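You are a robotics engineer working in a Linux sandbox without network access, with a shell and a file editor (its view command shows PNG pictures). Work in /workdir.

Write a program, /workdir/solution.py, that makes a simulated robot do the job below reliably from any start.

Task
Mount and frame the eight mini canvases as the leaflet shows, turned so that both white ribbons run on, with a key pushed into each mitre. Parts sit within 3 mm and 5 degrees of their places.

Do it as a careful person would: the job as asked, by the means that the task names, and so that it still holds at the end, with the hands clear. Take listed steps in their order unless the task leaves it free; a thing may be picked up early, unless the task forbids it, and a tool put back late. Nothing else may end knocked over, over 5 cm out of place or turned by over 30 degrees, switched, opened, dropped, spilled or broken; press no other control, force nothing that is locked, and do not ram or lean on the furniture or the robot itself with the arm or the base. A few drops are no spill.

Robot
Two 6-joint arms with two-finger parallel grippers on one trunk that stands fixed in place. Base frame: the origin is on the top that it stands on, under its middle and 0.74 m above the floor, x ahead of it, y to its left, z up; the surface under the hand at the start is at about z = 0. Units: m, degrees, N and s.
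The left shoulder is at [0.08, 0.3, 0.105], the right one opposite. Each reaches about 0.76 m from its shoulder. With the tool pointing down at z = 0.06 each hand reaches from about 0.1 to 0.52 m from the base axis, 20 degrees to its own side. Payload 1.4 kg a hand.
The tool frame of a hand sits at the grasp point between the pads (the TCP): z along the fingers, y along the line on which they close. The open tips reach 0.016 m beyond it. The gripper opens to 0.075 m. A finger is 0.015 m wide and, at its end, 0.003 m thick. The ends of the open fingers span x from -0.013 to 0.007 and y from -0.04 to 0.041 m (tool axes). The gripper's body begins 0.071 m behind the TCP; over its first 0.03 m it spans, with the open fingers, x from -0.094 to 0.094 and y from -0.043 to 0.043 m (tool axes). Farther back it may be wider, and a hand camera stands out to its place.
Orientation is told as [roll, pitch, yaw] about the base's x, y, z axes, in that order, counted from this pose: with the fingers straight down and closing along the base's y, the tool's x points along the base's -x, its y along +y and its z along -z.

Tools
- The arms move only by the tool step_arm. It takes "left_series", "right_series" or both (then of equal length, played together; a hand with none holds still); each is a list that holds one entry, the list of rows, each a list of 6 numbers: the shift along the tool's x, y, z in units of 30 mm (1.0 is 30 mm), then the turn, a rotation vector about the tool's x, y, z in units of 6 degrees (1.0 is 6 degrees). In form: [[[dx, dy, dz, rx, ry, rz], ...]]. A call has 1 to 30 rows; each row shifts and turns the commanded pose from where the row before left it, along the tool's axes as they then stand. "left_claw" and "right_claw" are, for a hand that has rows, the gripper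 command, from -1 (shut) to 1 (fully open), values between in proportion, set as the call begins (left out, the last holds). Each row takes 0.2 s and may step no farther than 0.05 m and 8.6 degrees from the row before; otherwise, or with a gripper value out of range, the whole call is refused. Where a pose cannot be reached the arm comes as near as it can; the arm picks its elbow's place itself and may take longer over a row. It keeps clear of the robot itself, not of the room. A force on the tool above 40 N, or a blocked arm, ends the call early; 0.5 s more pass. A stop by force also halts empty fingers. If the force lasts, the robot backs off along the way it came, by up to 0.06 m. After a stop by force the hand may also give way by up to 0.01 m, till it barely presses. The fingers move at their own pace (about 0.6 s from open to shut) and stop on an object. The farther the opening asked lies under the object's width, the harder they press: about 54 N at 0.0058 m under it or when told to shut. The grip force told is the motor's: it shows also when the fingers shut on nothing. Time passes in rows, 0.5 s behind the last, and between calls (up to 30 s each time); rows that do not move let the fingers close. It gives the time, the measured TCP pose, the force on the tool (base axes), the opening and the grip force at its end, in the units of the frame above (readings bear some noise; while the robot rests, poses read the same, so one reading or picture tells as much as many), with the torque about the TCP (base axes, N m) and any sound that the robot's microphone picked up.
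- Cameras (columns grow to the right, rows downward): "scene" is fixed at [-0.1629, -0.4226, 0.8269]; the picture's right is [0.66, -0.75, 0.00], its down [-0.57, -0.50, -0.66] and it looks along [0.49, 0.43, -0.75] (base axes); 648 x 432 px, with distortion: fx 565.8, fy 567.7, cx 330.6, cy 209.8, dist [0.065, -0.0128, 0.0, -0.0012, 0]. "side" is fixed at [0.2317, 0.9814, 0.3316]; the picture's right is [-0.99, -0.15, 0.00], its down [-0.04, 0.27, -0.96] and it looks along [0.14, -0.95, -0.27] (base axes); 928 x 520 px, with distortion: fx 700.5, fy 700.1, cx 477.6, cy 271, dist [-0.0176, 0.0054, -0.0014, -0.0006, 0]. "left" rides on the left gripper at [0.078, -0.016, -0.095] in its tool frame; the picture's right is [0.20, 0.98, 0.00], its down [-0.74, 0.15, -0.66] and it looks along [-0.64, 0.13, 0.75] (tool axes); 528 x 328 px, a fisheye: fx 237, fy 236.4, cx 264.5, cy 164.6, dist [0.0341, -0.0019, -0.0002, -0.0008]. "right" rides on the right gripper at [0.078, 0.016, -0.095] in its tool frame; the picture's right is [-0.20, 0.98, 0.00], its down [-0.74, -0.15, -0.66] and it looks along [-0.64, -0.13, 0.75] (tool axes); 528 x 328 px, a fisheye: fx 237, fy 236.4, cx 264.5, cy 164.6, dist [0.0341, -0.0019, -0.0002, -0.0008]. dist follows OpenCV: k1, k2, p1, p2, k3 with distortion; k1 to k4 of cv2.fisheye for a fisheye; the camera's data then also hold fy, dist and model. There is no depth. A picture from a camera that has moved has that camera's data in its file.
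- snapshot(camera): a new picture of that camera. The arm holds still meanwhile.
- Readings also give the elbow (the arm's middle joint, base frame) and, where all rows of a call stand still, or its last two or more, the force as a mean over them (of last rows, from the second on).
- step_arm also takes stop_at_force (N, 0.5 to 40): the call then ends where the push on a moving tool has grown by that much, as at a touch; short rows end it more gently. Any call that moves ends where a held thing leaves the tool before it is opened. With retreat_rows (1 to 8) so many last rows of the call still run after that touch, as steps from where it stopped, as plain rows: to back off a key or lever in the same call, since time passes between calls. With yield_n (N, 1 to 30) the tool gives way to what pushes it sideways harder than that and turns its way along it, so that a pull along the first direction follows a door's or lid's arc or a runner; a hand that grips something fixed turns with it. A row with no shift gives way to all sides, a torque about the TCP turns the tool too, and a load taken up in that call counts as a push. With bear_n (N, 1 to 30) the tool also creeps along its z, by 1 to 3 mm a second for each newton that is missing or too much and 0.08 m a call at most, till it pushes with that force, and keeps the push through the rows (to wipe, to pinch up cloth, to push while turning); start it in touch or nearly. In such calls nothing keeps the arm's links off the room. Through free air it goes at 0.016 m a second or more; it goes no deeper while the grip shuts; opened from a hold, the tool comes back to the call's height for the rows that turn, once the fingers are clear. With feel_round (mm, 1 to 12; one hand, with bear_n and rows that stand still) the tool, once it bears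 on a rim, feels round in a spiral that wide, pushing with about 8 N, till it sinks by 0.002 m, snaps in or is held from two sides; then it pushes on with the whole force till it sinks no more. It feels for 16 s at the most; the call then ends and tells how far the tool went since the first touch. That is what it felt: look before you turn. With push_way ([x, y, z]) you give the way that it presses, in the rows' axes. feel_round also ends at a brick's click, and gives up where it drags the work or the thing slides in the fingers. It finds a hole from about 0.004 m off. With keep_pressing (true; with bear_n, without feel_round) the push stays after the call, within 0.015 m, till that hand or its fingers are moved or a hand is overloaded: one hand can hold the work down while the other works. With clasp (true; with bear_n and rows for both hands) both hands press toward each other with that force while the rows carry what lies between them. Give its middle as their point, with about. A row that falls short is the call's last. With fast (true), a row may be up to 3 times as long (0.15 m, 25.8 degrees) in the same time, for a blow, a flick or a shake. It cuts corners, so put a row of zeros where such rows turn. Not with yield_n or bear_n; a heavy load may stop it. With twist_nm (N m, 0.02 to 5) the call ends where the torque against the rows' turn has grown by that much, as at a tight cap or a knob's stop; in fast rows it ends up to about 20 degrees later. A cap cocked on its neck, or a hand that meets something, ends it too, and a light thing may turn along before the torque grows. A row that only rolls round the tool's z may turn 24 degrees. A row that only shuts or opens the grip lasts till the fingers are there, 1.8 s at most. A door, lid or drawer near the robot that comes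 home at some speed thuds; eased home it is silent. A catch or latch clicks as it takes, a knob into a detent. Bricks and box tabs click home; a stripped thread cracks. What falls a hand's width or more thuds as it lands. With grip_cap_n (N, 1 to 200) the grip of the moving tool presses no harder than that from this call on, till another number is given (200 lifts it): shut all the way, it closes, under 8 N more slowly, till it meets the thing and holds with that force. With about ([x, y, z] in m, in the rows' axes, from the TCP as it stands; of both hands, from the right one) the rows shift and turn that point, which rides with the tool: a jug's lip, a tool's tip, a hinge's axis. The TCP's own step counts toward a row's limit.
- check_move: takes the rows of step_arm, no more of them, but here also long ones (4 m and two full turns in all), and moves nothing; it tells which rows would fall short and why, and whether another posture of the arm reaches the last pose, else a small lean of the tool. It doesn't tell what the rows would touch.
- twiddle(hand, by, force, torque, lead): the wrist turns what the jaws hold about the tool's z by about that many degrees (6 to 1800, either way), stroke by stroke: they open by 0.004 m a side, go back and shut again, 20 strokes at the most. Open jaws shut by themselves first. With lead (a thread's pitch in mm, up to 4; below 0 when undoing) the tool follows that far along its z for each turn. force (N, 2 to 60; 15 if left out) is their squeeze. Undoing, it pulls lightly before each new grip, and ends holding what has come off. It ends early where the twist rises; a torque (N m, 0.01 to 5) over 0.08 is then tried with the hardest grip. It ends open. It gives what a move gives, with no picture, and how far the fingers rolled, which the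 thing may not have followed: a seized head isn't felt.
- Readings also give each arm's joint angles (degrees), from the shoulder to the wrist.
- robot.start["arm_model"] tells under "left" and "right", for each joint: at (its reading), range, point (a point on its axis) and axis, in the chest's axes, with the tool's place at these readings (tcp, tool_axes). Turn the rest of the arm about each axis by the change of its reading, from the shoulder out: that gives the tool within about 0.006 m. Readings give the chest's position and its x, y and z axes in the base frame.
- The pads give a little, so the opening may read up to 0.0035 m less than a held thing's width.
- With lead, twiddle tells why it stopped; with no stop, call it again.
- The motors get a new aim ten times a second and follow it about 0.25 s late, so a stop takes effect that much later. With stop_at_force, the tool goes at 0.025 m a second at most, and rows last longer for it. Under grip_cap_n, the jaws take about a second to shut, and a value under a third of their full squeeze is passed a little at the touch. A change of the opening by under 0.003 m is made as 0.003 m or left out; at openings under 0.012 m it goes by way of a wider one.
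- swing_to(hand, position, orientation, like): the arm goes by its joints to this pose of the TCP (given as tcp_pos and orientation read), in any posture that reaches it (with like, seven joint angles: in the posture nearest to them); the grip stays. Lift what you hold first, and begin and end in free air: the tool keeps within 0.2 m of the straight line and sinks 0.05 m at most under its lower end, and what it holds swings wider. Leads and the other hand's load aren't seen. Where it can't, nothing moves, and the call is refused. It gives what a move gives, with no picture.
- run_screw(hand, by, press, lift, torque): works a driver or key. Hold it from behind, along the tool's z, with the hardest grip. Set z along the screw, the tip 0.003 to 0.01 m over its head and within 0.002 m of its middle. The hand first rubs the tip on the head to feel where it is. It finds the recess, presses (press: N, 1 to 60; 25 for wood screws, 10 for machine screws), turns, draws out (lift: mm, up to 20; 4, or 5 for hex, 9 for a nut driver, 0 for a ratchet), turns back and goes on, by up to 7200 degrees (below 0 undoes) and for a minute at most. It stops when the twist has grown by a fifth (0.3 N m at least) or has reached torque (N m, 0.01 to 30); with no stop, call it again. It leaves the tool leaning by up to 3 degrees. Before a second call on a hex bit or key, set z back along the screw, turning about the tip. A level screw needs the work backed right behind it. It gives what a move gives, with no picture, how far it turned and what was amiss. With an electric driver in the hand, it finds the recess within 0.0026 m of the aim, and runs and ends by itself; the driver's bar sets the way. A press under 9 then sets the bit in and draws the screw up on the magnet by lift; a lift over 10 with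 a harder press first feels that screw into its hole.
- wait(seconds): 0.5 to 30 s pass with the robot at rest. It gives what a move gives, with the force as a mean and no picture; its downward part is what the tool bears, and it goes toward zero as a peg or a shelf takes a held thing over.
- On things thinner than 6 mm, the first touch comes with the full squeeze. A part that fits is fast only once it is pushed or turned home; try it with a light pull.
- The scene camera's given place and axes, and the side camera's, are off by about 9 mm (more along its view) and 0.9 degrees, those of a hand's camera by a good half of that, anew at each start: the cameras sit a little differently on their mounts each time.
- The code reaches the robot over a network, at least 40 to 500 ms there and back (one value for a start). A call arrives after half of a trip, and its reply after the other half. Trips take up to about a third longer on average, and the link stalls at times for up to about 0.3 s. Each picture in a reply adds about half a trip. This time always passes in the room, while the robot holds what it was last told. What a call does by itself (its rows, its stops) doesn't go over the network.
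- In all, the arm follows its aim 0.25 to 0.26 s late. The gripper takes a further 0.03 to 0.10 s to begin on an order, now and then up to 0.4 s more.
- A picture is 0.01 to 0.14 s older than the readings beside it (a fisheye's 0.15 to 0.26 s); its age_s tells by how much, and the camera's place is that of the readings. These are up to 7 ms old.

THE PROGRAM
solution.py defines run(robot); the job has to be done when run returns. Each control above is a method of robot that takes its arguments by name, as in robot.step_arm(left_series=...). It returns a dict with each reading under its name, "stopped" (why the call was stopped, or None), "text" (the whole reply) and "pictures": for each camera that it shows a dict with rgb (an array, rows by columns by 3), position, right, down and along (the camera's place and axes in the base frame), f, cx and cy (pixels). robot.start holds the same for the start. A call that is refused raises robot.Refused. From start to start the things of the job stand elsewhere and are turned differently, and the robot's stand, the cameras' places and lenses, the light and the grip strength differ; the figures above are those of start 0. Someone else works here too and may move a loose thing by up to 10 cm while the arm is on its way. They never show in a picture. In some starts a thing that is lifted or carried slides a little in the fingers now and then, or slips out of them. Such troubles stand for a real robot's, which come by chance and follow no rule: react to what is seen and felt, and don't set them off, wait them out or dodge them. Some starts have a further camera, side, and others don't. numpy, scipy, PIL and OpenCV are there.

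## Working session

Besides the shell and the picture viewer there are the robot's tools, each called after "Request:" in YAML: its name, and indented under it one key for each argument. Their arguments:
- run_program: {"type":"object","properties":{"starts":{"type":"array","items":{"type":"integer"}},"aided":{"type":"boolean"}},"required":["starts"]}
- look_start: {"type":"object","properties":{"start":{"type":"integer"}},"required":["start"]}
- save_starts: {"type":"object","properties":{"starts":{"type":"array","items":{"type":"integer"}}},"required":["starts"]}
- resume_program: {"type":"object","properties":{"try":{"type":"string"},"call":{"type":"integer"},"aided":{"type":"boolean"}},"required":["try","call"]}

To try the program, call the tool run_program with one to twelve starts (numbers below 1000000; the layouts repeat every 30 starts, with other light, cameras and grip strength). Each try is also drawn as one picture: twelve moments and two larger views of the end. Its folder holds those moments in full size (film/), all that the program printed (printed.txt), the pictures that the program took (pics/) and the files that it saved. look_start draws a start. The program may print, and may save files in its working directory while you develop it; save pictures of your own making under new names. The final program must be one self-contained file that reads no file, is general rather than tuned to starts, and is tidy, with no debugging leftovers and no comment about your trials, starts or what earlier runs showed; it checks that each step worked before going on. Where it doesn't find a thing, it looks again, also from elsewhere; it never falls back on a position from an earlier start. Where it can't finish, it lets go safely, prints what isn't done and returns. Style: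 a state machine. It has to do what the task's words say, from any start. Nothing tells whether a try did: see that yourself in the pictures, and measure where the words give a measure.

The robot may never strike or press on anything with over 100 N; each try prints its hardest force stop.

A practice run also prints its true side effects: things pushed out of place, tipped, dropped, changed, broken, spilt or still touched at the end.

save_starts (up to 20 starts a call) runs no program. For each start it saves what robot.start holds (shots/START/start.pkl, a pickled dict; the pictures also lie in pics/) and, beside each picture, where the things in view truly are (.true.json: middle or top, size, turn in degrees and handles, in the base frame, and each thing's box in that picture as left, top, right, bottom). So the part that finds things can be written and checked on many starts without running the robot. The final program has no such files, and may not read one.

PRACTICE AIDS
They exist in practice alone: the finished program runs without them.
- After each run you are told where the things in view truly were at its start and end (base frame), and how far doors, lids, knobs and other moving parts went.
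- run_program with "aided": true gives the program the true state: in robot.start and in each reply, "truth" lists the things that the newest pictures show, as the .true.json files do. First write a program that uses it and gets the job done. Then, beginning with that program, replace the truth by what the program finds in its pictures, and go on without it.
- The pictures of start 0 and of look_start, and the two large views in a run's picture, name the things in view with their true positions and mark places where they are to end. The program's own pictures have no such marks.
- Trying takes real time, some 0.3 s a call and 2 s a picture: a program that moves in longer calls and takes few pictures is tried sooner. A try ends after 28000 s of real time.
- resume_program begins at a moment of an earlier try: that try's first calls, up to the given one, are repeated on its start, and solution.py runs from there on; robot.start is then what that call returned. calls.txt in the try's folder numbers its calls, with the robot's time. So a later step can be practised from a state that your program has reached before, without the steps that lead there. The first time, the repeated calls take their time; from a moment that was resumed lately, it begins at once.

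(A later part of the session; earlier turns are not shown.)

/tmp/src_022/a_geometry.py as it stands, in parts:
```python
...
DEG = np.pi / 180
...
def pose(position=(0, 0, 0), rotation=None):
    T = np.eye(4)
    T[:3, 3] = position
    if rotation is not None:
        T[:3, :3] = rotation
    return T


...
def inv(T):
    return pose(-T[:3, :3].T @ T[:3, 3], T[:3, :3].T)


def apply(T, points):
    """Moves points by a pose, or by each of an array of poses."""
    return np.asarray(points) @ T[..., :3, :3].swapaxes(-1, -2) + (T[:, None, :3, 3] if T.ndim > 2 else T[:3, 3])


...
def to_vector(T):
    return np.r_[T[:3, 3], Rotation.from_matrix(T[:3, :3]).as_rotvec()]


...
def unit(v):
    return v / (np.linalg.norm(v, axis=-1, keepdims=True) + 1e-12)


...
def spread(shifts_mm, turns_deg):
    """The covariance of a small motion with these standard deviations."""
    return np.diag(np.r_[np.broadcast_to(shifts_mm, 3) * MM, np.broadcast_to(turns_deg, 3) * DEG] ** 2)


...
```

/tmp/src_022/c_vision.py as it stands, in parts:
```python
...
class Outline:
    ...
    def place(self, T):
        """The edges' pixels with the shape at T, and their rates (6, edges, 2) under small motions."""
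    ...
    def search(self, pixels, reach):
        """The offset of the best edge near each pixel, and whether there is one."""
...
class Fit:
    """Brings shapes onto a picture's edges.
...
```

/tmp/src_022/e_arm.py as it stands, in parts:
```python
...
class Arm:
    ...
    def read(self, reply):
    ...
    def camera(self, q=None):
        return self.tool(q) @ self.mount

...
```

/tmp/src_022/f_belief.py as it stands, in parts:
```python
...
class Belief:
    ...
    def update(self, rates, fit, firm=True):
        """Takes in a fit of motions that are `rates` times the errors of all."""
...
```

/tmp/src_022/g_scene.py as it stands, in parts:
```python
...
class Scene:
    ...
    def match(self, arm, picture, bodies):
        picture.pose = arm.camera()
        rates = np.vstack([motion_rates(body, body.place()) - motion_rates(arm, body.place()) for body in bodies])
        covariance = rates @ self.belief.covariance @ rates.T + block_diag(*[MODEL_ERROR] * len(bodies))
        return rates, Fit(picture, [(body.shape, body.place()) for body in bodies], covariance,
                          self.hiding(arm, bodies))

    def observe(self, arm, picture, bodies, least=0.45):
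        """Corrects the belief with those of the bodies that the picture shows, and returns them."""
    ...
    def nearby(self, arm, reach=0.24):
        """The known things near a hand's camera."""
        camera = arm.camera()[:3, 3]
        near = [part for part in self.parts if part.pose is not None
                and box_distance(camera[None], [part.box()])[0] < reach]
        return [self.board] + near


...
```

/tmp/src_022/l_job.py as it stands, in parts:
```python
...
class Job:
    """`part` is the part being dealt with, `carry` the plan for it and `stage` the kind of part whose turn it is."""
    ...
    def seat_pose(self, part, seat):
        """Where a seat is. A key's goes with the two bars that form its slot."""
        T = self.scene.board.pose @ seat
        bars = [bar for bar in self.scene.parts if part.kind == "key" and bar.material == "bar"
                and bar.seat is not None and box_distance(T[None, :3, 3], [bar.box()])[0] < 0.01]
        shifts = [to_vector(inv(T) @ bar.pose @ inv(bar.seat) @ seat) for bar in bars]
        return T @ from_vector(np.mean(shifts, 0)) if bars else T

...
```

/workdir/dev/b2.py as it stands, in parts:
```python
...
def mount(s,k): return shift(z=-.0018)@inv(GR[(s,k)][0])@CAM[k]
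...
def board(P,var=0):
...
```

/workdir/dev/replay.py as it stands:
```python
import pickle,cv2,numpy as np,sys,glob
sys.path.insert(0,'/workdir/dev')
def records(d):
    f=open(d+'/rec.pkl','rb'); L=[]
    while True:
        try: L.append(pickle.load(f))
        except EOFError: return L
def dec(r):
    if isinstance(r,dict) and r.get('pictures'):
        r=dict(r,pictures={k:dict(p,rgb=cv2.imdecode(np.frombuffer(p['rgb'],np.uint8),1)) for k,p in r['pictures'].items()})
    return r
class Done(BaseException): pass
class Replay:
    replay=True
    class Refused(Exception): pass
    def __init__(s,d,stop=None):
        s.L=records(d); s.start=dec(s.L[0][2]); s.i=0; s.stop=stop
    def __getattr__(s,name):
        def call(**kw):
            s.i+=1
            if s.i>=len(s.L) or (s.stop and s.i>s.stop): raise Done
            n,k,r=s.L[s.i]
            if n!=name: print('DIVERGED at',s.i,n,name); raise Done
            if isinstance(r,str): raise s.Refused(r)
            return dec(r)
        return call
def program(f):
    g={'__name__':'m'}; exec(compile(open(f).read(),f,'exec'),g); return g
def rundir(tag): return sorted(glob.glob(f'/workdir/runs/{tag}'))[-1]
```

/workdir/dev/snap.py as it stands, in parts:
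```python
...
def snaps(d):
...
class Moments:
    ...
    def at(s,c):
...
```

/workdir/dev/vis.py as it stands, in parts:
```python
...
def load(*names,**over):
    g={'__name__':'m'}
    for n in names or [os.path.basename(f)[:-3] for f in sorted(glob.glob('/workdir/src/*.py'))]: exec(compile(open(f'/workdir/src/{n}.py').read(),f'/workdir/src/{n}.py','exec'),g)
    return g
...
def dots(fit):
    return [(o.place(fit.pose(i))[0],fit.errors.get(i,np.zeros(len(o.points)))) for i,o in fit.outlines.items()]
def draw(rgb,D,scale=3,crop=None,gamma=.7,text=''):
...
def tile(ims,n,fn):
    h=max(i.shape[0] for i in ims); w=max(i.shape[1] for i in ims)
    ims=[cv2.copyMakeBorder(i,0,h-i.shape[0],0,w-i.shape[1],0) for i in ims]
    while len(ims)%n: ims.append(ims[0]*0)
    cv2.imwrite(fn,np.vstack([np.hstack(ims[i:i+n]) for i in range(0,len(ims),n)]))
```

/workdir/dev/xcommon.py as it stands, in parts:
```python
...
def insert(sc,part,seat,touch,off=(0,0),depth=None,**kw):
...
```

View /workdir/v/a.png

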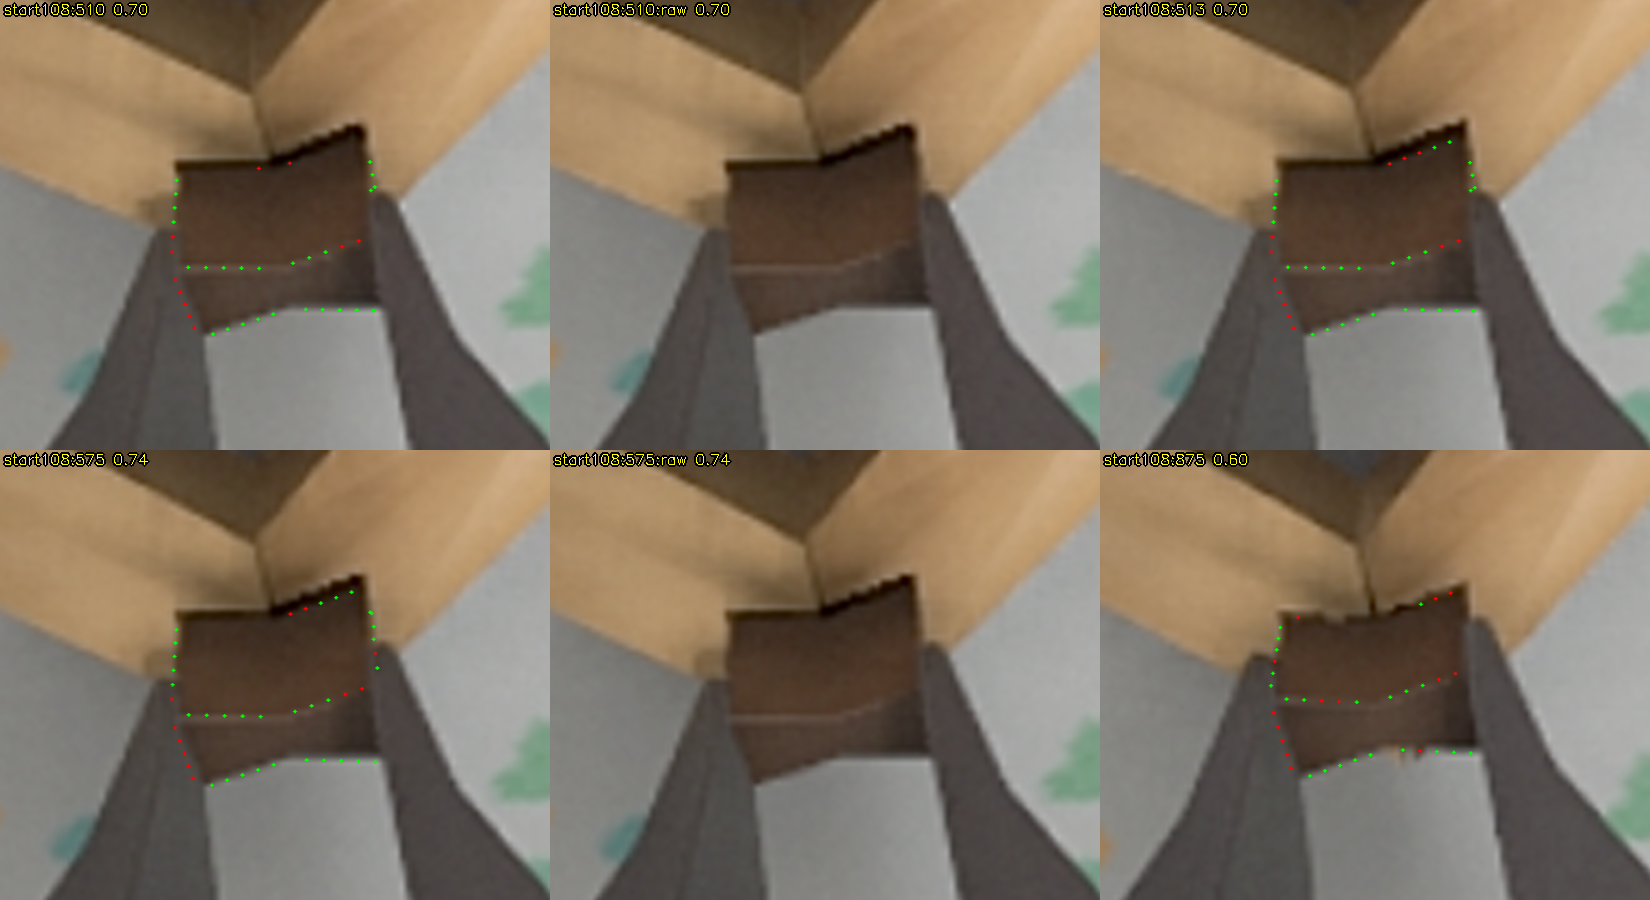

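```bash
cd /workdir/dev; export OMP_NUM_THREADS=1 OPENBLAS_NUM_THREADS=1; cat > /tmp/k1.py <<'E'
import sys; sys.path.insert(0,'/workdir/dev')
from snap import *
from vis import *
g=load(); globals().update(g); np.set_printoptions(precision=2,suppress=True,linewidth=200)
M=Moments(g,sys.argv[1])
for c in sorted(M.S):
    if not int(sys.argv[2])<=c<=int(sys.argv[3]): continue
    sc,arm,pic,part,st=M.at(c)
    if not arm.load or st['seat'] is None: continue
    look_=sc.observe(arm,pic,sc.nearby(arm))
    j=Job.__new__(Job); j.scene=sc
    S=j.seat_pose(part,st['seat']); e=to_vector(inv(S)@part.place()); s=unit(apply(inv(S),arm.camera()[:3,3])-e[:3])
    S0=sc.board.pose@st['seat']
    cor=e[:3]-s*(e[2]-.00985)/s[2]
    print(c,st['stack'][1:3],e[:3]*1e3,e[3:]/DEG,'sight',s/s[2],'cor',cor[:2]*1e3,'inhand',part.pose[:3,3]*1e3,'bars',to_vector(inv(S0)@S)[:3]*1e3,len(look_))
E
python /tmp/k1.py 022_start108 495 600; python /tmp/k1.py 022_start108 850 890
```

```text
496 ['lift'] [154.24 176.84  24.97] [ -1.07   0.27 -41.74] sight [0.73 0.58 1.  ] cor [143.13 168.02] inhand [ 2.23  0.17 27.24] bars [-0.5  -0.09 -0.03] 6
498 ['bring'] [-0.38  0.91 45.37] [-0.26  0.11 -0.14] sight [0.17 0.89 1.  ] cor [ -6.25 -30.86] inhand [ 2.32  0.26 27.04] bars [-0.53 -0.11 -0.05] 5
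501 ['aim'] [-0.32  1.4  12.7 ] [-0.31  0.09  0.08] sight [0.16 0.89 1.  ] cor [-0.78 -1.15] inhand [ 2.36  0.26 26.91] bars [-0.53 -0.09 -0.06] 5
503 ['aim'] [ 0.38 -0.84 12.85] [-1.03 -0.14  0.14] sight [0.16 0.91 1.  ] cor [-0.09 -3.58] inhand [ 2.37  0.25 26.81] bars [-0.54 -0.09 -0.06] 5
505 ['aim'] [ 0.47 -0.73 12.95] [-1.24 -0.19 -0.41] sight [0.16 0.91 1.  ] cor [-0.04 -3.56] inhand [ 2.35  0.24 26.74] bars [-0.54 -0.09 -0.06] 5
507 ['aim'] [ 0.25 -0.63 13.06] [-1.4  -0.18 -0.43] sight [0.17 0.91 1.  ] cor [-0.28 -3.56] inhand [ 2.36  0.25 26.64] bars [-0.54 -0.08 -0.06] 5
509 ['aim'] [ 0.25 -0.59 13.13] [-1.57 -0.18 -0.44] sight [0.17 0.91 1.  ] cor [-0.29 -3.59] inhand [ 2.35  0.26 26.57] bars [-0.54 -0.08 -0.06] 5
511 ['aim'] [ 0.24 -0.46 11.53] [-1.49 -0.21 -0.46] sight [0.16 0.91 1.  ] cor [-0.04 -1.98] inhand [ 2.35  0.25 26.51] bars [-0.54 -0.08 -0.07] 5
513 ['push', 'ease_in'] [ 0.05 -0.53 11.92] [-0.88 -0.22 -0.16] sight [0.16 0.88 1.  ] cor [-0.28 -2.36] inhand [ 2.3   0.23 26.42] bars [-0.58 -0.09 -0.06] 5
517 ['aim'] [ 0.25  1.16 11.96] [-0.18  0.24 -0.05] sight [0.16 0.86 1.  ] cor [-0.09 -0.65] inhand [ 1.47  0.04 27.74] bars [-0.57 -0.1  -0.06] 5
519 ['aim'] [-0.14 -0.61 11.93] [-0.75  0.33 -0.04] sight [0.16 0.87 1.  ] cor [-0.48 -2.42] inhand [ 1.5   0.04 27.6 ] bars [-0.57 -0.1  -0.06] 5
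521 ['aim'] [-0.09 -0.48 11.06] [-0.84  0.32 -0.03] sight [0.16 0.87 1.  ] cor [-0.28 -1.54] inhand [ 1.52  0.03 27.48] bars [-0.58 -0.11 -0.06] 5
523 ['push', 'ease_in'] [-0.1  -0.67 11.04] [-1.19  0.35  0.  ] sight [0.16 0.87 1.  ] cor [-0.29 -1.71] inhand [ 1.46  0.01 27.32] bars [-0.59 -0.09 -0.06] 5
527 ['aim'] [ 1.02  0.06 16.81] [-0.99 -0.06  0.18] sight [0.15 0.86 1.  ] cor [-0.02 -5.9 ] inhand [ 1.51  0.04 27.15] bars [-0.58 -0.12 -0.06] 5
529 ['aim'] [-0.08  0.07 16.81] [-1.16  0.17  1.01] sight [0.14 0.86 1.  ] cor [-1.05 -5.91] inhand [ 1.5   0.04 27.09] bars [-0.58 -0.12 -0.06] 5
531 ['aim'] [-0.11 -0.83 16.84] [-1.52  0.21  1.  ] sight [0.14 0.87 1.  ] cor [-1.09 -6.89] inhand [ 1.51  0.05 27.03] bars [-0.58 -0.13 -0.06] 5
533 ['aim'] [-0.42 -0.5  16.88] [-1.59  0.4   0.07] sight [0.16 0.86 1.  ] cor [-1.51 -6.56] inhand [ 1.52  0.06 26.98] bars [-0.57 -0.13 -0.07] 5
535 ['aim'] [-0.39  0.44 11.12] [-0.78  0.28 -0.08] sight [0.15 0.84 1.  ] cor [-0.58 -0.62] inhand [ 1.56  0.07 26.91] bars [-0.57 -0.13 -0.07] 5
537 ['push', 'ease_in'] [-0.4   0.51 11.05] [-0.59  0.3  -0.21] sight [0.15 0.83 1.  ] cor [-0.58 -0.49] inhand [ 1.78  0.12 26.74] bars [-0.58 -0.1  -0.07] 5
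541 ['bring'] [-0.4   0.58 44.63] [-0.12  0.28  0.01] sight [0.15 0.83 1.  ] cor [ -5.68 -28.42] inhand [ 2.36  0.33 26.24] bars [-0.58 -0.1  -0.07] 5
544 ['aim'] [ 0.26 -1.77 16.35] [-1.07  0.11  0.01] sight [0.15 0.86 1.  ] cor [-0.72 -7.35] inhand [ 2.42  0.36 26.11] bars [-0.58 -0.11 -0.07] 5
546 ['aim'] [ 0.1  -1.78 16.42] [-1.19  0.18  0.19] sight [0.15 0.86 1.  ] cor [-0.87 -7.43] inhand [ 2.43  0.37 26.03] bars [-0.59 -0.11 -0.07] 5
548 ['aim'] [ 0.22 -1.26 12.21] [-0.72  0.08  0.25] sight [0.14 0.84 1.  ] cor [-0.12 -3.25] inhand [ 2.45  0.36 25.96] bars [-0.59 -0.1  -0.07] 5
550 ['push', 'ease_in'] [ 0.2  -1.46 12.16] [-0.91  0.14  0.19] sight [0.15 0.85 1.  ] cor [-0.13 -3.41] inhand [ 2.45  0.34 25.88] bars [-0.61 -0.08 -0.07] 5
554 ['aim'] [ 1.36  2.85 12.94] [ 0.62 -0.15 -0.36] sight [0.14 0.81 1.  ] cor [0.92 0.35] inhand [ 2.76  0.43 25.62] bars [-0.6  -0.09 -0.07] 5
556 ['aim'] [ 0.98  2.48 13.03] [ 0.55 -0.03 -0.08] sight [0.14 0.81 1.  ] cor [ 0.54 -0.1 ] inhand [ 2.86  0.45 25.5 ] bars [-0.6  -0.1  -0.07] 5
558 ['aim'] [ 1.01  2.43 13.12] [ 0.52  0.03 -0.09] sight [0.14 0.81 1.  ] cor [ 0.55 -0.23] inhand [ 2.93  0.46 25.4 ] bars [-0.59 -0.1  -0.07] 5
560 ['aim'] [ 1.04  2.15 13.19] [ 0.43  0.09 -0.12] sight [0.14 0.81 1.  ] cor [ 0.57 -0.57] inhand [ 2.99  0.48 25.31] bars [-0.59 -0.1  -0.07] 5
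562 ['aim'] [ 0.97  1.75 13.24] [ 0.26  0.15 -0.13] sight [0.14 0.82 1.  ] cor [ 0.5  -1.02] inhand [ 3.02  0.49 25.25] bars [-0.59 -0.11 -0.08] 5
564 ['aim'] [ 0.88  1.55 13.3 ] [ 0.18  0.2  -0.05] sight [0.14 0.82 1.  ] cor [ 0.41 -1.27] inhand [ 3.03  0.49 25.21] bars [-0.59 -0.11 -0.08] 5
566 ['aim'] [ 0.8   1.14 13.34] [ 0.04  0.25 -0.07] sight [0.14 0.82 1.  ] cor [ 0.32 -1.74] inhand [ 3.05  0.48 25.17] bars [-0.6  -0.11 -0.08] 5
568 ['aim'] [ 0.78  1.06 13.36] [-0.02  0.29 -0.09] sight [0.14 0.82 1.  ] cor [ 0.29 -1.83] inhand [ 3.05  0.47 25.15] bars [-0.6  -0.11 -0.08] 5
570 ['aim'] [ 0.73  0.98 13.34] [-0.1   0.33 -0.11] sight [0.14 0.82 1.  ] cor [ 0.25 -1.9 ] inhand [ 3.05  0.46 25.13] bars [-0.6  -0.11 -0.08] 5
572 ['aim'] [ 0.7   0.96 13.35] [-0.15  0.37 -0.14] sight [0.14 0.82 1.  ] cor [ 0.21 -1.93] inhand [ 3.06  0.44 25.11] bars [-0.61 -0.11 -0.08] 5
574 ['aim'] [ 0.67  0.9  13.19] [-0.21  0.42 -0.16] sight [0.14 0.83 1.  ] cor [ 0.2  -1.86] inhand [ 3.06  0.43 25.1 ] bars [-0.61 -0.11 -0.08] 5
576 ['push', 'ease_in'] [ 0.57  0.78 13.15] [-0.46  0.36  0.16] sight [0.13 0.83 1.  ] cor [ 0.14 -1.95] inhand [ 3.03  0.42 25.08] bars [-0.61 -0.12 -0.08] 5
580 ['aim'] [ 0.6   0.43 14.89] [-0.85 -0.01  0.09] sight [0.13 0.84 1.  ] cor [-0.04 -3.78] inhand [ 2.98  0.42 25.09] bars [-0.61 -0.15 -0.07] 5
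582 ['aim'] [-1.32 -4.91 14.54] [-1.85  0.43  0.02] sight [0.14 0.87 1.  ] cor [-1.96 -8.98] inhand [ 3.01  0.42 25.1 ] bars [-0.6  -0.15 -0.07] 5
584 ['aim'] [-0.65 -0.78 14.54] [-1.1   0.31 -0.03] sight [0.13 0.85 1.  ] cor [-1.28 -4.75] inhand [ 2.99  0.42 25.11] bars [-0.6  -0.16 -0.06] 5
586 ['aim'] [-0.58 -0.45 13.17] [-0.89  0.3  -0.02] sight [0.13 0.84 1.  ] cor [-1.03 -3.23] inhand [ 2.98  0.43 25.09] bars [-0.6  -0.15 -0.06] 5
588 ['push', 'ease_in'] [-0.67 -0.66 13.13] [-1.03  0.28 -0.03] sight [0.13 0.84 1.  ] cor [-1.1  -3.41] inhand [ 2.95  0.43 25.09] bars [-0.6  -0.16 -0.06] 5
851 ['aim'] [-0.27 -2.29 13.54] [-1.06  0.61 -1.14] sight [0.17 0.69 1.  ] cor [-0.9  -4.83] inhand [-1.64  0.37 25.99] bars [-0.69 -0.24 -0.07] 5
853 ['aim'] [-0.64 -0.99 14.15] [-0.85  0.63 -0.51] sight [0.16 0.68 1.  ] cor [-1.34 -3.93] inhand [-1.63  0.37 25.95] bars [-0.69 -0.26 -0.07] 5
855 ['aim'] [ 0.16 -0.91 14.13] [-0.89  0.61 -1.23] sight [0.17 0.68 1.  ] cor [-0.58 -3.83] inhand [-1.61  0.37 25.92] bars [-0.69 -0.28 -0.06] 5
857 ['aim'] [-1.34 -0.64 14.25] [-0.85  0.94 -0.82] sight [0.17 0.68 1.  ] cor [-2.1  -3.64] inhand [-1.59  0.38 25.87] bars [-0.69 -0.29 -0.06] 5
859 ['aim'] [-0.07 -0.71 14.17] [-0.93  0.73 -1.07] sight [0.17 0.68 1.  ] cor [-0.82 -3.66] inhand [-1.59  0.38 25.85] bars [-0.7  -0.3  -0.06] 5
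861 ['aim'] [ 0.03 -0.07 10.9 ] [-0.44  0.63 -1.1 ] sight [0.17 0.67 1.  ] cor [-0.14 -0.77] inhand [-1.58  0.37 25.82] bars [-0.7  -0.3  -0.06] 5
863 ['push', 'ease_in'] [-0.21 -0.29 10.74] [-0.62  0.34 -0.04] sight [0.15 0.67 1.  ] cor [-0.35 -0.89] inhand [-1.56  0.36 25.76] bars [-0.7  -0.32 -0.06] 5
867 ['aim'] [ 0.66  0.88 13.1 ] [-0.33  0.01  0.06] sight [0.14 0.66 1.  ] cor [ 0.19 -1.27] inhand [-2.18  0.27 26.58] bars [-0.68 -0.36 -0.06] 5
869 ['aim'] [-0.71 -2.17 12.73] [-1.05  0.16  0.92] sight [0.14 0.68 1.  ] cor [-1.11 -4.13] inhand [-2.14  0.27 26.47] bars [-0.69 -0.38 -0.06] 5
871 ['aim'] [ 0.35  0.15 12.85] [-0.79  0.07  0.2 ] sight [0.14 0.67 1.  ] cor [-0.08 -1.86] inhand [-2.14  0.26 26.4 ] bars [-0.69 -0.4  -0.06] 5
873 ['aim'] [-0.64 -1.85 12.87] [-1.18  0.15  0.84] sight [0.14 0.68 1.  ] cor [-1.06 -3.9 ] inhand [-2.12  0.27 26.34] bars [-0.69 -0.38 -0.06] 5
875 ['aim'] [ 0.63  1.22 13.19] [-0.72  0.06  0.07] sight [0.14 0.66 1.  ] cor [ 0.15 -0.99] inhand [-2.11  0.27 26.29] bars [-0.7  -0.4  -0.06] 5
877 ['aim'] [-0.31 -0.22 13.3 ] [-0.99  0.12  0.72] sight [0.14 0.67 1.  ] cor [-0.78 -2.53] inhand [-2.09  0.27 26.23] bars [-0.7  -0.38 -0.07] 5
879 ['aim'] [-0.19 -0.49 13.26] [-1.11  0.04  1.03] sight [0.13 0.67 1.  ] cor [-0.64 -2.78] inhand [-2.08  0.27 26.19] bars [-0.7  -0.39 -0.07] 5
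881 ['aim'] [0.11 0.55 7.23] [-0.34 -0.12  1.02] sight [0.13 0.65 1.  ] cor [0.45 2.26] inhand [-2.06  0.27 26.14] bars [-0.7  -0.39 -0.07] 5
883 ['push', 'press'] [0.29 0.54 1.04] [-0.07 -0.16  0.33] sight [0.13 0.64 1.  ] cor [1.46 6.2 ] inhand [-2.04  0.28 26.13] bars [-0.69 -0.28 -0.08] 5
```

```bash
cd /workdir/dev; export OMP_NUM_THREADS=1 OPENBLAS_NUM_THREADS=1; ls ../runs/*/snaps.pkl; cat > /tmp/k2.py <<'E'
import sys; sys.path.insert(0,'/workdir/dev')
from snap import *
from vis import *
g=load(); globals().update(g); np.set_printoptions(precision=2,suppress=True,linewidth=200)
for tag in sys.argv[1:]:
    S=pickle.load(open(rundir(tag)+'/snaps.pkl','rb')); first=None; rows=[]; cs=sorted(S)
    log=open(rundir(tag)+'/out.txt').read().split('\n')
    for c,n in zip(cs,cs[1:]):
        st=S[c]; held=[i for i,p in enumerate(st['parts']) if p[2]]
        if not held or held[0]<12: first=None; continue
        P=st['parts'][held[0]][0]; mount=[a for a in st['arms'] if a['name']==st['arm']][0]['mount']
        d=np.linalg.norm(apply(P,(0,0,.009))-mount[:3,3])*1e3
        if first is None: first=d; ds=[]
        ds.append(d-first)
        if 'push' in st['stack'] or 'press' in st['stack']:
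            l=[x for x in log if x.startswith('[%d '%c) and ('push' in x or 'press ->' in x)]
            if first!=-1 and l: print(tag,c,st['arm'][0],'n',len(ds),'d1 %.2f d2 %.2f d %.2f'%(ds[1],ds[2],ds[-1]),l[0].split('] ',1)[1][:70])
            first=-1 if 0 else first
E
python /tmp/k2.py 022_start114 022_start79 022_start71 022_start108 | head -70
```

```text
../runs/016_start0/snaps.pkl
../runs/016_start13/snaps.pkl
../runs/016_start18/snaps.pkl
../runs/016_start29/snaps.pkl
../runs/016_start5/snaps.pkl
../runs/016_start9/snaps.pkl
../runs/018_start9/snaps.pkl
../runs/019_start61/snaps.pkl
../runs/019_start62/snaps.pkl
../runs/019_start63/snaps.pkl
../runs/019_start65/snaps.pkl
../runs/019_start67/snaps.pkl
../runs/019_start75/snaps.pkl
../runs/019_start76/snaps.pkl
../runs/019_start78/snaps.pkl
../runs/019_start84/snaps.pkl
../runs/019_start87/snaps.pkl
../runs/019_start89/snaps.pkl
../runs/020_start65/snaps.pkl
../runs/020_start73/snaps.pkl
../runs/020_start78/snaps.pkl
../runs/020_start84/snaps.pkl
../runs/022_start103/snaps.pkl
../runs/022_start108/snaps.pkl
../runs/022_start114/snaps.pkl
../runs/022_start71/snaps.pkl
../runs/022_start79/snaps.pkl
022_start114 468 r n 10 d1 -0.18 d2 -0.24 d -0.30    push [0. 0. 2.] [ 0.40  0.53 10.94  0.09  0.86  0.16] [1.4 2.  5.1]
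022_start114 480 r n 15 d1 -0.18 d2 -0.24 d 0.83    push [ 0.  0. -3.] [ 0.34 -0.36  0.39 -0.22  0.19 -0.11] [1.4 1.5 5
022_start114 513 l n 11 d1 -0.04 d2 -0.06 d -0.14    push [ 0.  0. -3.] [-0.02 -0.43  0.05 -0.09  0.35  0.21] [0.  0.4 6
022_start114 559 l n 11 d1 -0.11 d2 -0.17 d -0.21    push [ 0.  0. -3.] [ 0.00 -0.25 -0.79 -0.39  0.01 -0.05] [ 3.1 -1.6
022_start79 454 l n 7 d1 0.00 d2 -0.11 d -0.22    push [ 0.  0. -3.] [-0.08  0.09 -0.52 -0.00 -0.31 -0.55] [ 0.4 -0.4
022_start79 481 r n 8 d1 0.05 d2 0.10 d 0.14    push [ 0.  0. -3.] [0.04 0.72 0.05 0.02 0.15 0.43] [1.3 1.3 6.3]
022_start79 513 r n 10 d1 -0.11 d2 -0.05 d -0.13    push [ 0.  0. -3.] [ 0.13  0.44  0.25  0.19 -0.06  0.26] [1.7 2.4 3
022_start79 545 l n 10 d1 -0.13 d2 -0.26 d -0.34    push [ 0.  0. -3.] [-0.41 -0.13  0.51  0.48  0.24 -0.25] [ 3.  -1.9
022_start71 434 r n 9 d1 -0.06 d2 -0.14 d -0.46    push [ 0.  0. -3.] [-0.26 -0.24  0.84  0.78 -0.35  0.17] [-1.6  1.1
022_start71 458 r n 6 d1 0.02 d2 0.07 d 0.13    push [ 0.  0. -3.] [-0.27  0.02 -0.03 -0.28  0.04  0.39] [3.5 0.7 2
022_start71 482 r n 7 d1 -0.04 d2 0.11 d 0.26    push [ 0.  0. -3.] [ 0.38  0.08 -0.76  0.09 -0.20 -0.13] [0.1 0.  3
022_start108 379 r n 6 d1 -0.31 d2 -0.50 d -0.66    push [ 0.  0. -3.] [-0.51  1.19  1.81 -0.16  0.25  0.07] [ 0.  -0.4
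022_start108 381 r n 7 d1 -0.31 d2 -0.50 d -0.70    push [ 0.  0. -6.] [-0.45  1.11  1.67 -0.42  0.09  0.05] [ 0.6 -0.1
022_start108 383 r n 8 d1 -0.31 d2 -0.50 d -0.74    push [ 0.  0. -9.] [-0.40  0.97  1.50 -0.58 -0.13  0.02] [-0.5  0.3
022_start108 410 l n 8 d1 0.16 d2 0.19 d 0.23    push [ 0.  0. -3.] [-0.01  0.43  0.04  0.02  0.13  0.05] [ 2.1 -4.4
022_start108 437 r n 7 d1 0.00 d2 -0.02 d -0.00    push [ 0.  0. -3.] [-0.48 -0.22 -0.31 -0.03 -0.09 -0.44] [0.8 1.2 6
022_start108 513 r n 9 d1 0.10 d2 -0.14 d -0.69    push [0.  0.  2.6] [ 0.04 -0.54 11.94 -1.01 -0.22 -0.17] [-5.  -2.7
022_start108 523 r n 13 d1 0.10 d2 -0.14 d 0.52    push [0.  0.  2.1] [-0.10 -0.68 11.07 -1.28  0.36  0.00] [-0.2 -0.5
022_start108 537 r n 19 d1 0.10 d2 -0.14 d -0.17    push [0.  0.  2.2] [-0.37  0.68 11.11 -0.39  0.26 -0.25] [-2.4 -1.2
022_start108 550 r n 24 d1 0.10 d2 -0.14 d -1.38    push [0.  0.  3.2] [ 0.20 -1.46 12.18 -0.95  0.14  0.18] [-1.2 -1.3
022_start108 576 r n 36 d1 0.10 d2 -0.14 d -2.43    push [0.  0.  4.2] [ 0.58  0.76 13.15 -0.53  0.37  0.16] [-0.4  0.2
022_start108 588 r n 41 d1 0.10 d2 -0.14 d -2.41    push [0.  0.  4.2] [-0.67 -0.67 13.12 -1.05  0.28 -0.03] [-1.1  0.4
022_start108 627 r n 12 d1 0.02 d2 -0.13 d -0.78    push [0.  0.  2.5] [-0.38 -0.26 12.01 -0.94  0.46  0.27] [-5.6 -2.9
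022_start108 641 r n 18 d1 0.02 d2 -0.13 d 0.42    push [0. 0. 2.] [-0.12 -0.30 10.90 -1.07  0.15  0.01] [-2.3 -1.7  7
022_start108 655 r n 24 d1 0.02 d2 -0.13 d -0.51    push [0.  0.  2.8] [-0.15 -0.01 11.54 -0.93  0.15 -0.21] [-0.9 -1.1
022_start108 678 r n 34 d1 0.02 d2 -0.13 d -1.59    push [0.  0.  3.9] [-0.40 -1.49 12.70 -1.30  0.18  0.02] [ 0.8 -1.5
022_start108 688 r n 38 d1 0.02 d2 -0.13 d -1.55    push [0.  0.  3.9] [ 0.34 -1.03 12.70 -1.23  0.08  0.07] [0.7 0.  8
022_start108 714 r n 50 d1 0.02 d2 -0.13 d -1.26    push [0.  0.  3.7] [-0.60 -0.58 12.59 -0.81  0.24 -0.15] [-1.4 -0.7
022_start108 743 r n 7 d1 0.03 d2 -0.08 d -0.31    push [0.  0.  2.2] [-0.18 -0.54 11.11 -0.72  0.69  0.18] [ 2.   1.5
022_start108 753 r n 11 d1 0.03 d2 -0.08 d 0.75    push [0.  0.  1.3] [-0.17  0.18 10.26 -0.43  0.27  0.23] [ 4.1  3.5
022_start108 763 r n 15 d1 0.03 d2 -0.08 d 0.30    push [0.  0.  1.6] [-0.08  0.60 10.70 -0.13  0.18  0.01] [ 3.   2.4
022_start108 780 r n 22 d1 0.03 d2 -0.08 d -0.62    push [0.  0.  2.7] [-0.25 -1.09 11.57 -0.69  0.41 -0.48] [-0.4  0.1
022_start108 794 r n 28 d1 0.03 d2 -0.08 d -1.19    push [0.  0.  3.2] [ 0.14 -0.70 11.97 -0.89  0.36 -0.35] [ 0.4  0.7
022_start108 820 r n 40 d1 0.03 d2 -0.08 d -2.03    push [ 0.  0. -3.] [0.31 1.87 3.18 0.14 0.08 0.60] [4.  3.4 9.8]
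022_start108 822 r n 41 d1 0.03 d2 -0.08 d -2.02    push [ 0.  0. -6.] [0.39 1.73 2.85 0.30 0.13 0.34] [ 3.4  2.5 11.8]
022_start108 824 r n 42 d1 0.03 d2 -0.08 d -1.99    push [ 0.  0. -9.] [0.43 1.71 2.89 0.15 0.19 0.05] [ 3.1  2.3 13.5]
022_start108 826 r n 43 d1 0.03 d2 -0.08 d -1.98    push [  0.   0. -12.] [ 0.44  1.64  2.69  0.09  0.24 -0.01] [ 1.9  
022_start108 863 r n 11 d1 -0.06 d2 -0.22 d -0.68    push [0.  0.  1.9] [-0.21 -0.31 10.76 -0.68  0.34 -0.05] [-0.8 -0.8
022_start108 883 r n 20 d1 -0.06 d2 -0.22 d -0.20    push [ 0.  0. -3.] [ 0.29  0.51  1.05 -0.06 -0.17  0.32] [1.2 1.6 7
```

```bash
cd /workdir/dev; python - <<'E'
import re,glob,numpy as np
for d in sorted(glob.glob('/workdir/runs/02[012]*')):
    L=open(d+'/out.txt').read().split('\n'); cur=''; out=[]
    for l in L:
        m=re.search(r'(choose -> approach|bring -> aim) (\w+)',l)
        if m: cur=m[2]
        if cur=='key' and 'press -> release' in l: out.append(l.split('[')[2].split()[2])
    print(d[-12:],out)
E
```

```text
020_start104 ['0.33', '0.59', '0.21', '0.45']
/020_start61 ['1.20', '0.45', '0.70', '-0.76']
/020_start62 ['-0.20', '-0.11', '-0.03', '0.12']
/020_start63 ['-0.46', '0.11', '0.45', '0.14']
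/020_start65 []
/020_start67 ['0.32', '0.76', '0.40', '1.56']
/020_start73 ['0.58', '0.70', '0.89']
/020_start76 ['-0.08', '-0.24', '0.69', '1.25']
/020_start78 ['-0.43', '1.08', '-0.21', '0.85']
/020_start84 []
/020_start87 ['0.48', '0.52', '0.60', '0.11']
/020_start98 ['0.34', '-0.19', '1.23', '0.26']
s/021_start0 []
/021_start29 []
/021_start63 []
/021_start76 []
022_start103 []
022_start108 ['1.50', '0.04', '-0.31', '1.05']
022_start114 ['0.39', '0.05', '-0.79']
/022_start66 ['0.52', '1.20', '0.62', '0.70']
/022_start71 ['0.84', '-0.03', '-0.76']
/022_start77 ['-0.26', '0.75', '2.17', '0.54']
/022_start79 ['-0.52', '0.05', '0.25', '0.51']
/022_start80 ['1.00', '-0.33', '0.20', '0.42']
/022_start82 ['0.12', '-0.03', '0.78', '0.95']
/022_start86 ['0.12', '-0.31', '-0.20', '0.89']
/022_start88 ['1.26', '-0.06', '0.91', '-0.16']
/022_start95 ['-0.50', '-0.01', '0.22', '0.60']
```

```bash
cd /workdir/dev; export OMP_NUM_THREADS=1 OPENBLAS_NUM_THREADS=1; cat vis.py; cat > /tmp/m1.py <<'E'
import sys; sys.path.insert(0,'/workdir/dev')
from snap import *
from vis import *
g=load(); globals().update(g); np.set_printoptions(precision=2,suppress=True,linewidth=200)
ims=[]
for tag,c,nm in [('022_start79',550,'long bar'),('022_start108',310,'purple canvas')]:
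    M=Moments(g,tag); sc,arm,pic,part,st=M.at(c)
    for p in sc.parts:
        if p.name!=nm: continue
        _,tight=sc.match(arm,pic,[p]); leeway=spread(2,.25/p.size[0]**.7)
        loose=Fit(pic,tight.bodies,tight.covariance+leeway,tight.others)
        print(tag,p.pose[:3,3],tight.shares,tight.counts,loose.shares,loose.counts,tight.motion*1e3,loose.motion*1e3,np.sqrt(np.diag(tight.covariance))*1e3)
        if loose.counts[0] and abs(loose.motion[2])>.002: ims+= [draw(pic.rgb,dots(f),1.7,(0,0,528,328)) for f in (tight,loose)]
tile(ims,2,'/workdir/v/a.png')
E
python /tmp/m1.py
```

```text
import pickle,sys,glob,os
def load(*names,**over):
    g={'__name__':'m'}
    for n in names or [os.path.basename(f)[:-3] for f in sorted(glob.glob('/workdir/src/*.py'))]: exec(compile(open(f'/workdir/src/{n}.py').read(),f'/workdir/src/{n}.py','exec'),g)
    return g
import cv2,numpy as np
def dots(fit):
    return [(o.place(fit.pose(i))[0],fit.errors.get(i,np.zeros(len(o.points)))) for i,o in fit.outlines.items()]
def draw(rgb,D,scale=3,crop=None,gamma=.7,text=''):
    im=(255*(np.clip(rgb,0,255)/255)**gamma).astype(np.uint8)
    im=cv2.resize(im,None,fx=scale,fy=scale,interpolation=cv2.INTER_CUBIC)
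    for px,er in D:
        for p,e in zip(px,er):
            cv2.circle(im,tuple(int(v) for v in np.round(((p+.5)*scale-.5)*16)),16 if scale<3 else 20,(0,255,0) if abs(e)<1 else (255,0,0),-1,cv2.LINE_AA,4)
    if crop: im=im[max(0,int(crop[1]*scale)):int(crop[3]*scale),max(0,int(crop[0]*scale)):int(crop[2]*scale)]
    im=np.ascontiguousarray(im[...,::-1])
    if text: cv2.putText(im,text,(3,14),0,.5,(0,0,0),3); cv2.putText(im,text,(3,14),0,.5,(0,255,255),1)
    return im
def tile(ims,n,fn):
    h=max(i.shape[0] for i in ims); w=max(i.shape[1] for i in ims)
    ims=[cv2.copyMakeBorder(i,0,h-i.shape[0],0,w-i.shape[1],0) for i in ims]
    while len(ims)%n: ims.append(ims[0]*0)
    cv2.imwrite(fn,np.vstack([np.hstack(ims[i:i+n]) for i in range(0,len(ims),n)]))
022_start79 [0.41 0.03 0.01] [0.64] [67] [0.7] [66] [ 0.43  0.3   0.02  0.39 -0.7  -1.75] [  1.52   0.88   4.89  -2.84 -24.96   1.31] [0.77 0.76 0.55 2.57 2.42 2.87]
022_start79 [0.24 0.02 0.01] [0.99] [154] [0.99] [153] [-0.11  0.29 -0.35 -2.14 -0.35 -0.13] [  0.05   0.48  -1.   -25.75  -6.66  -5.73] [0.82 0.78 0.68 3.06 2.47 3.03]
022_start108 [ 0.36 -0.13  0.02] [0.71] [39] [0.98] [53] [ 0.22 -0.33 -0.22 -0.55 -0.36  1.  ] [ -0.19  -2.47  -4.31 -74.98  12.71   3.49] [0.72 0.66 0.51 2.59 2.64 3.05]
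```

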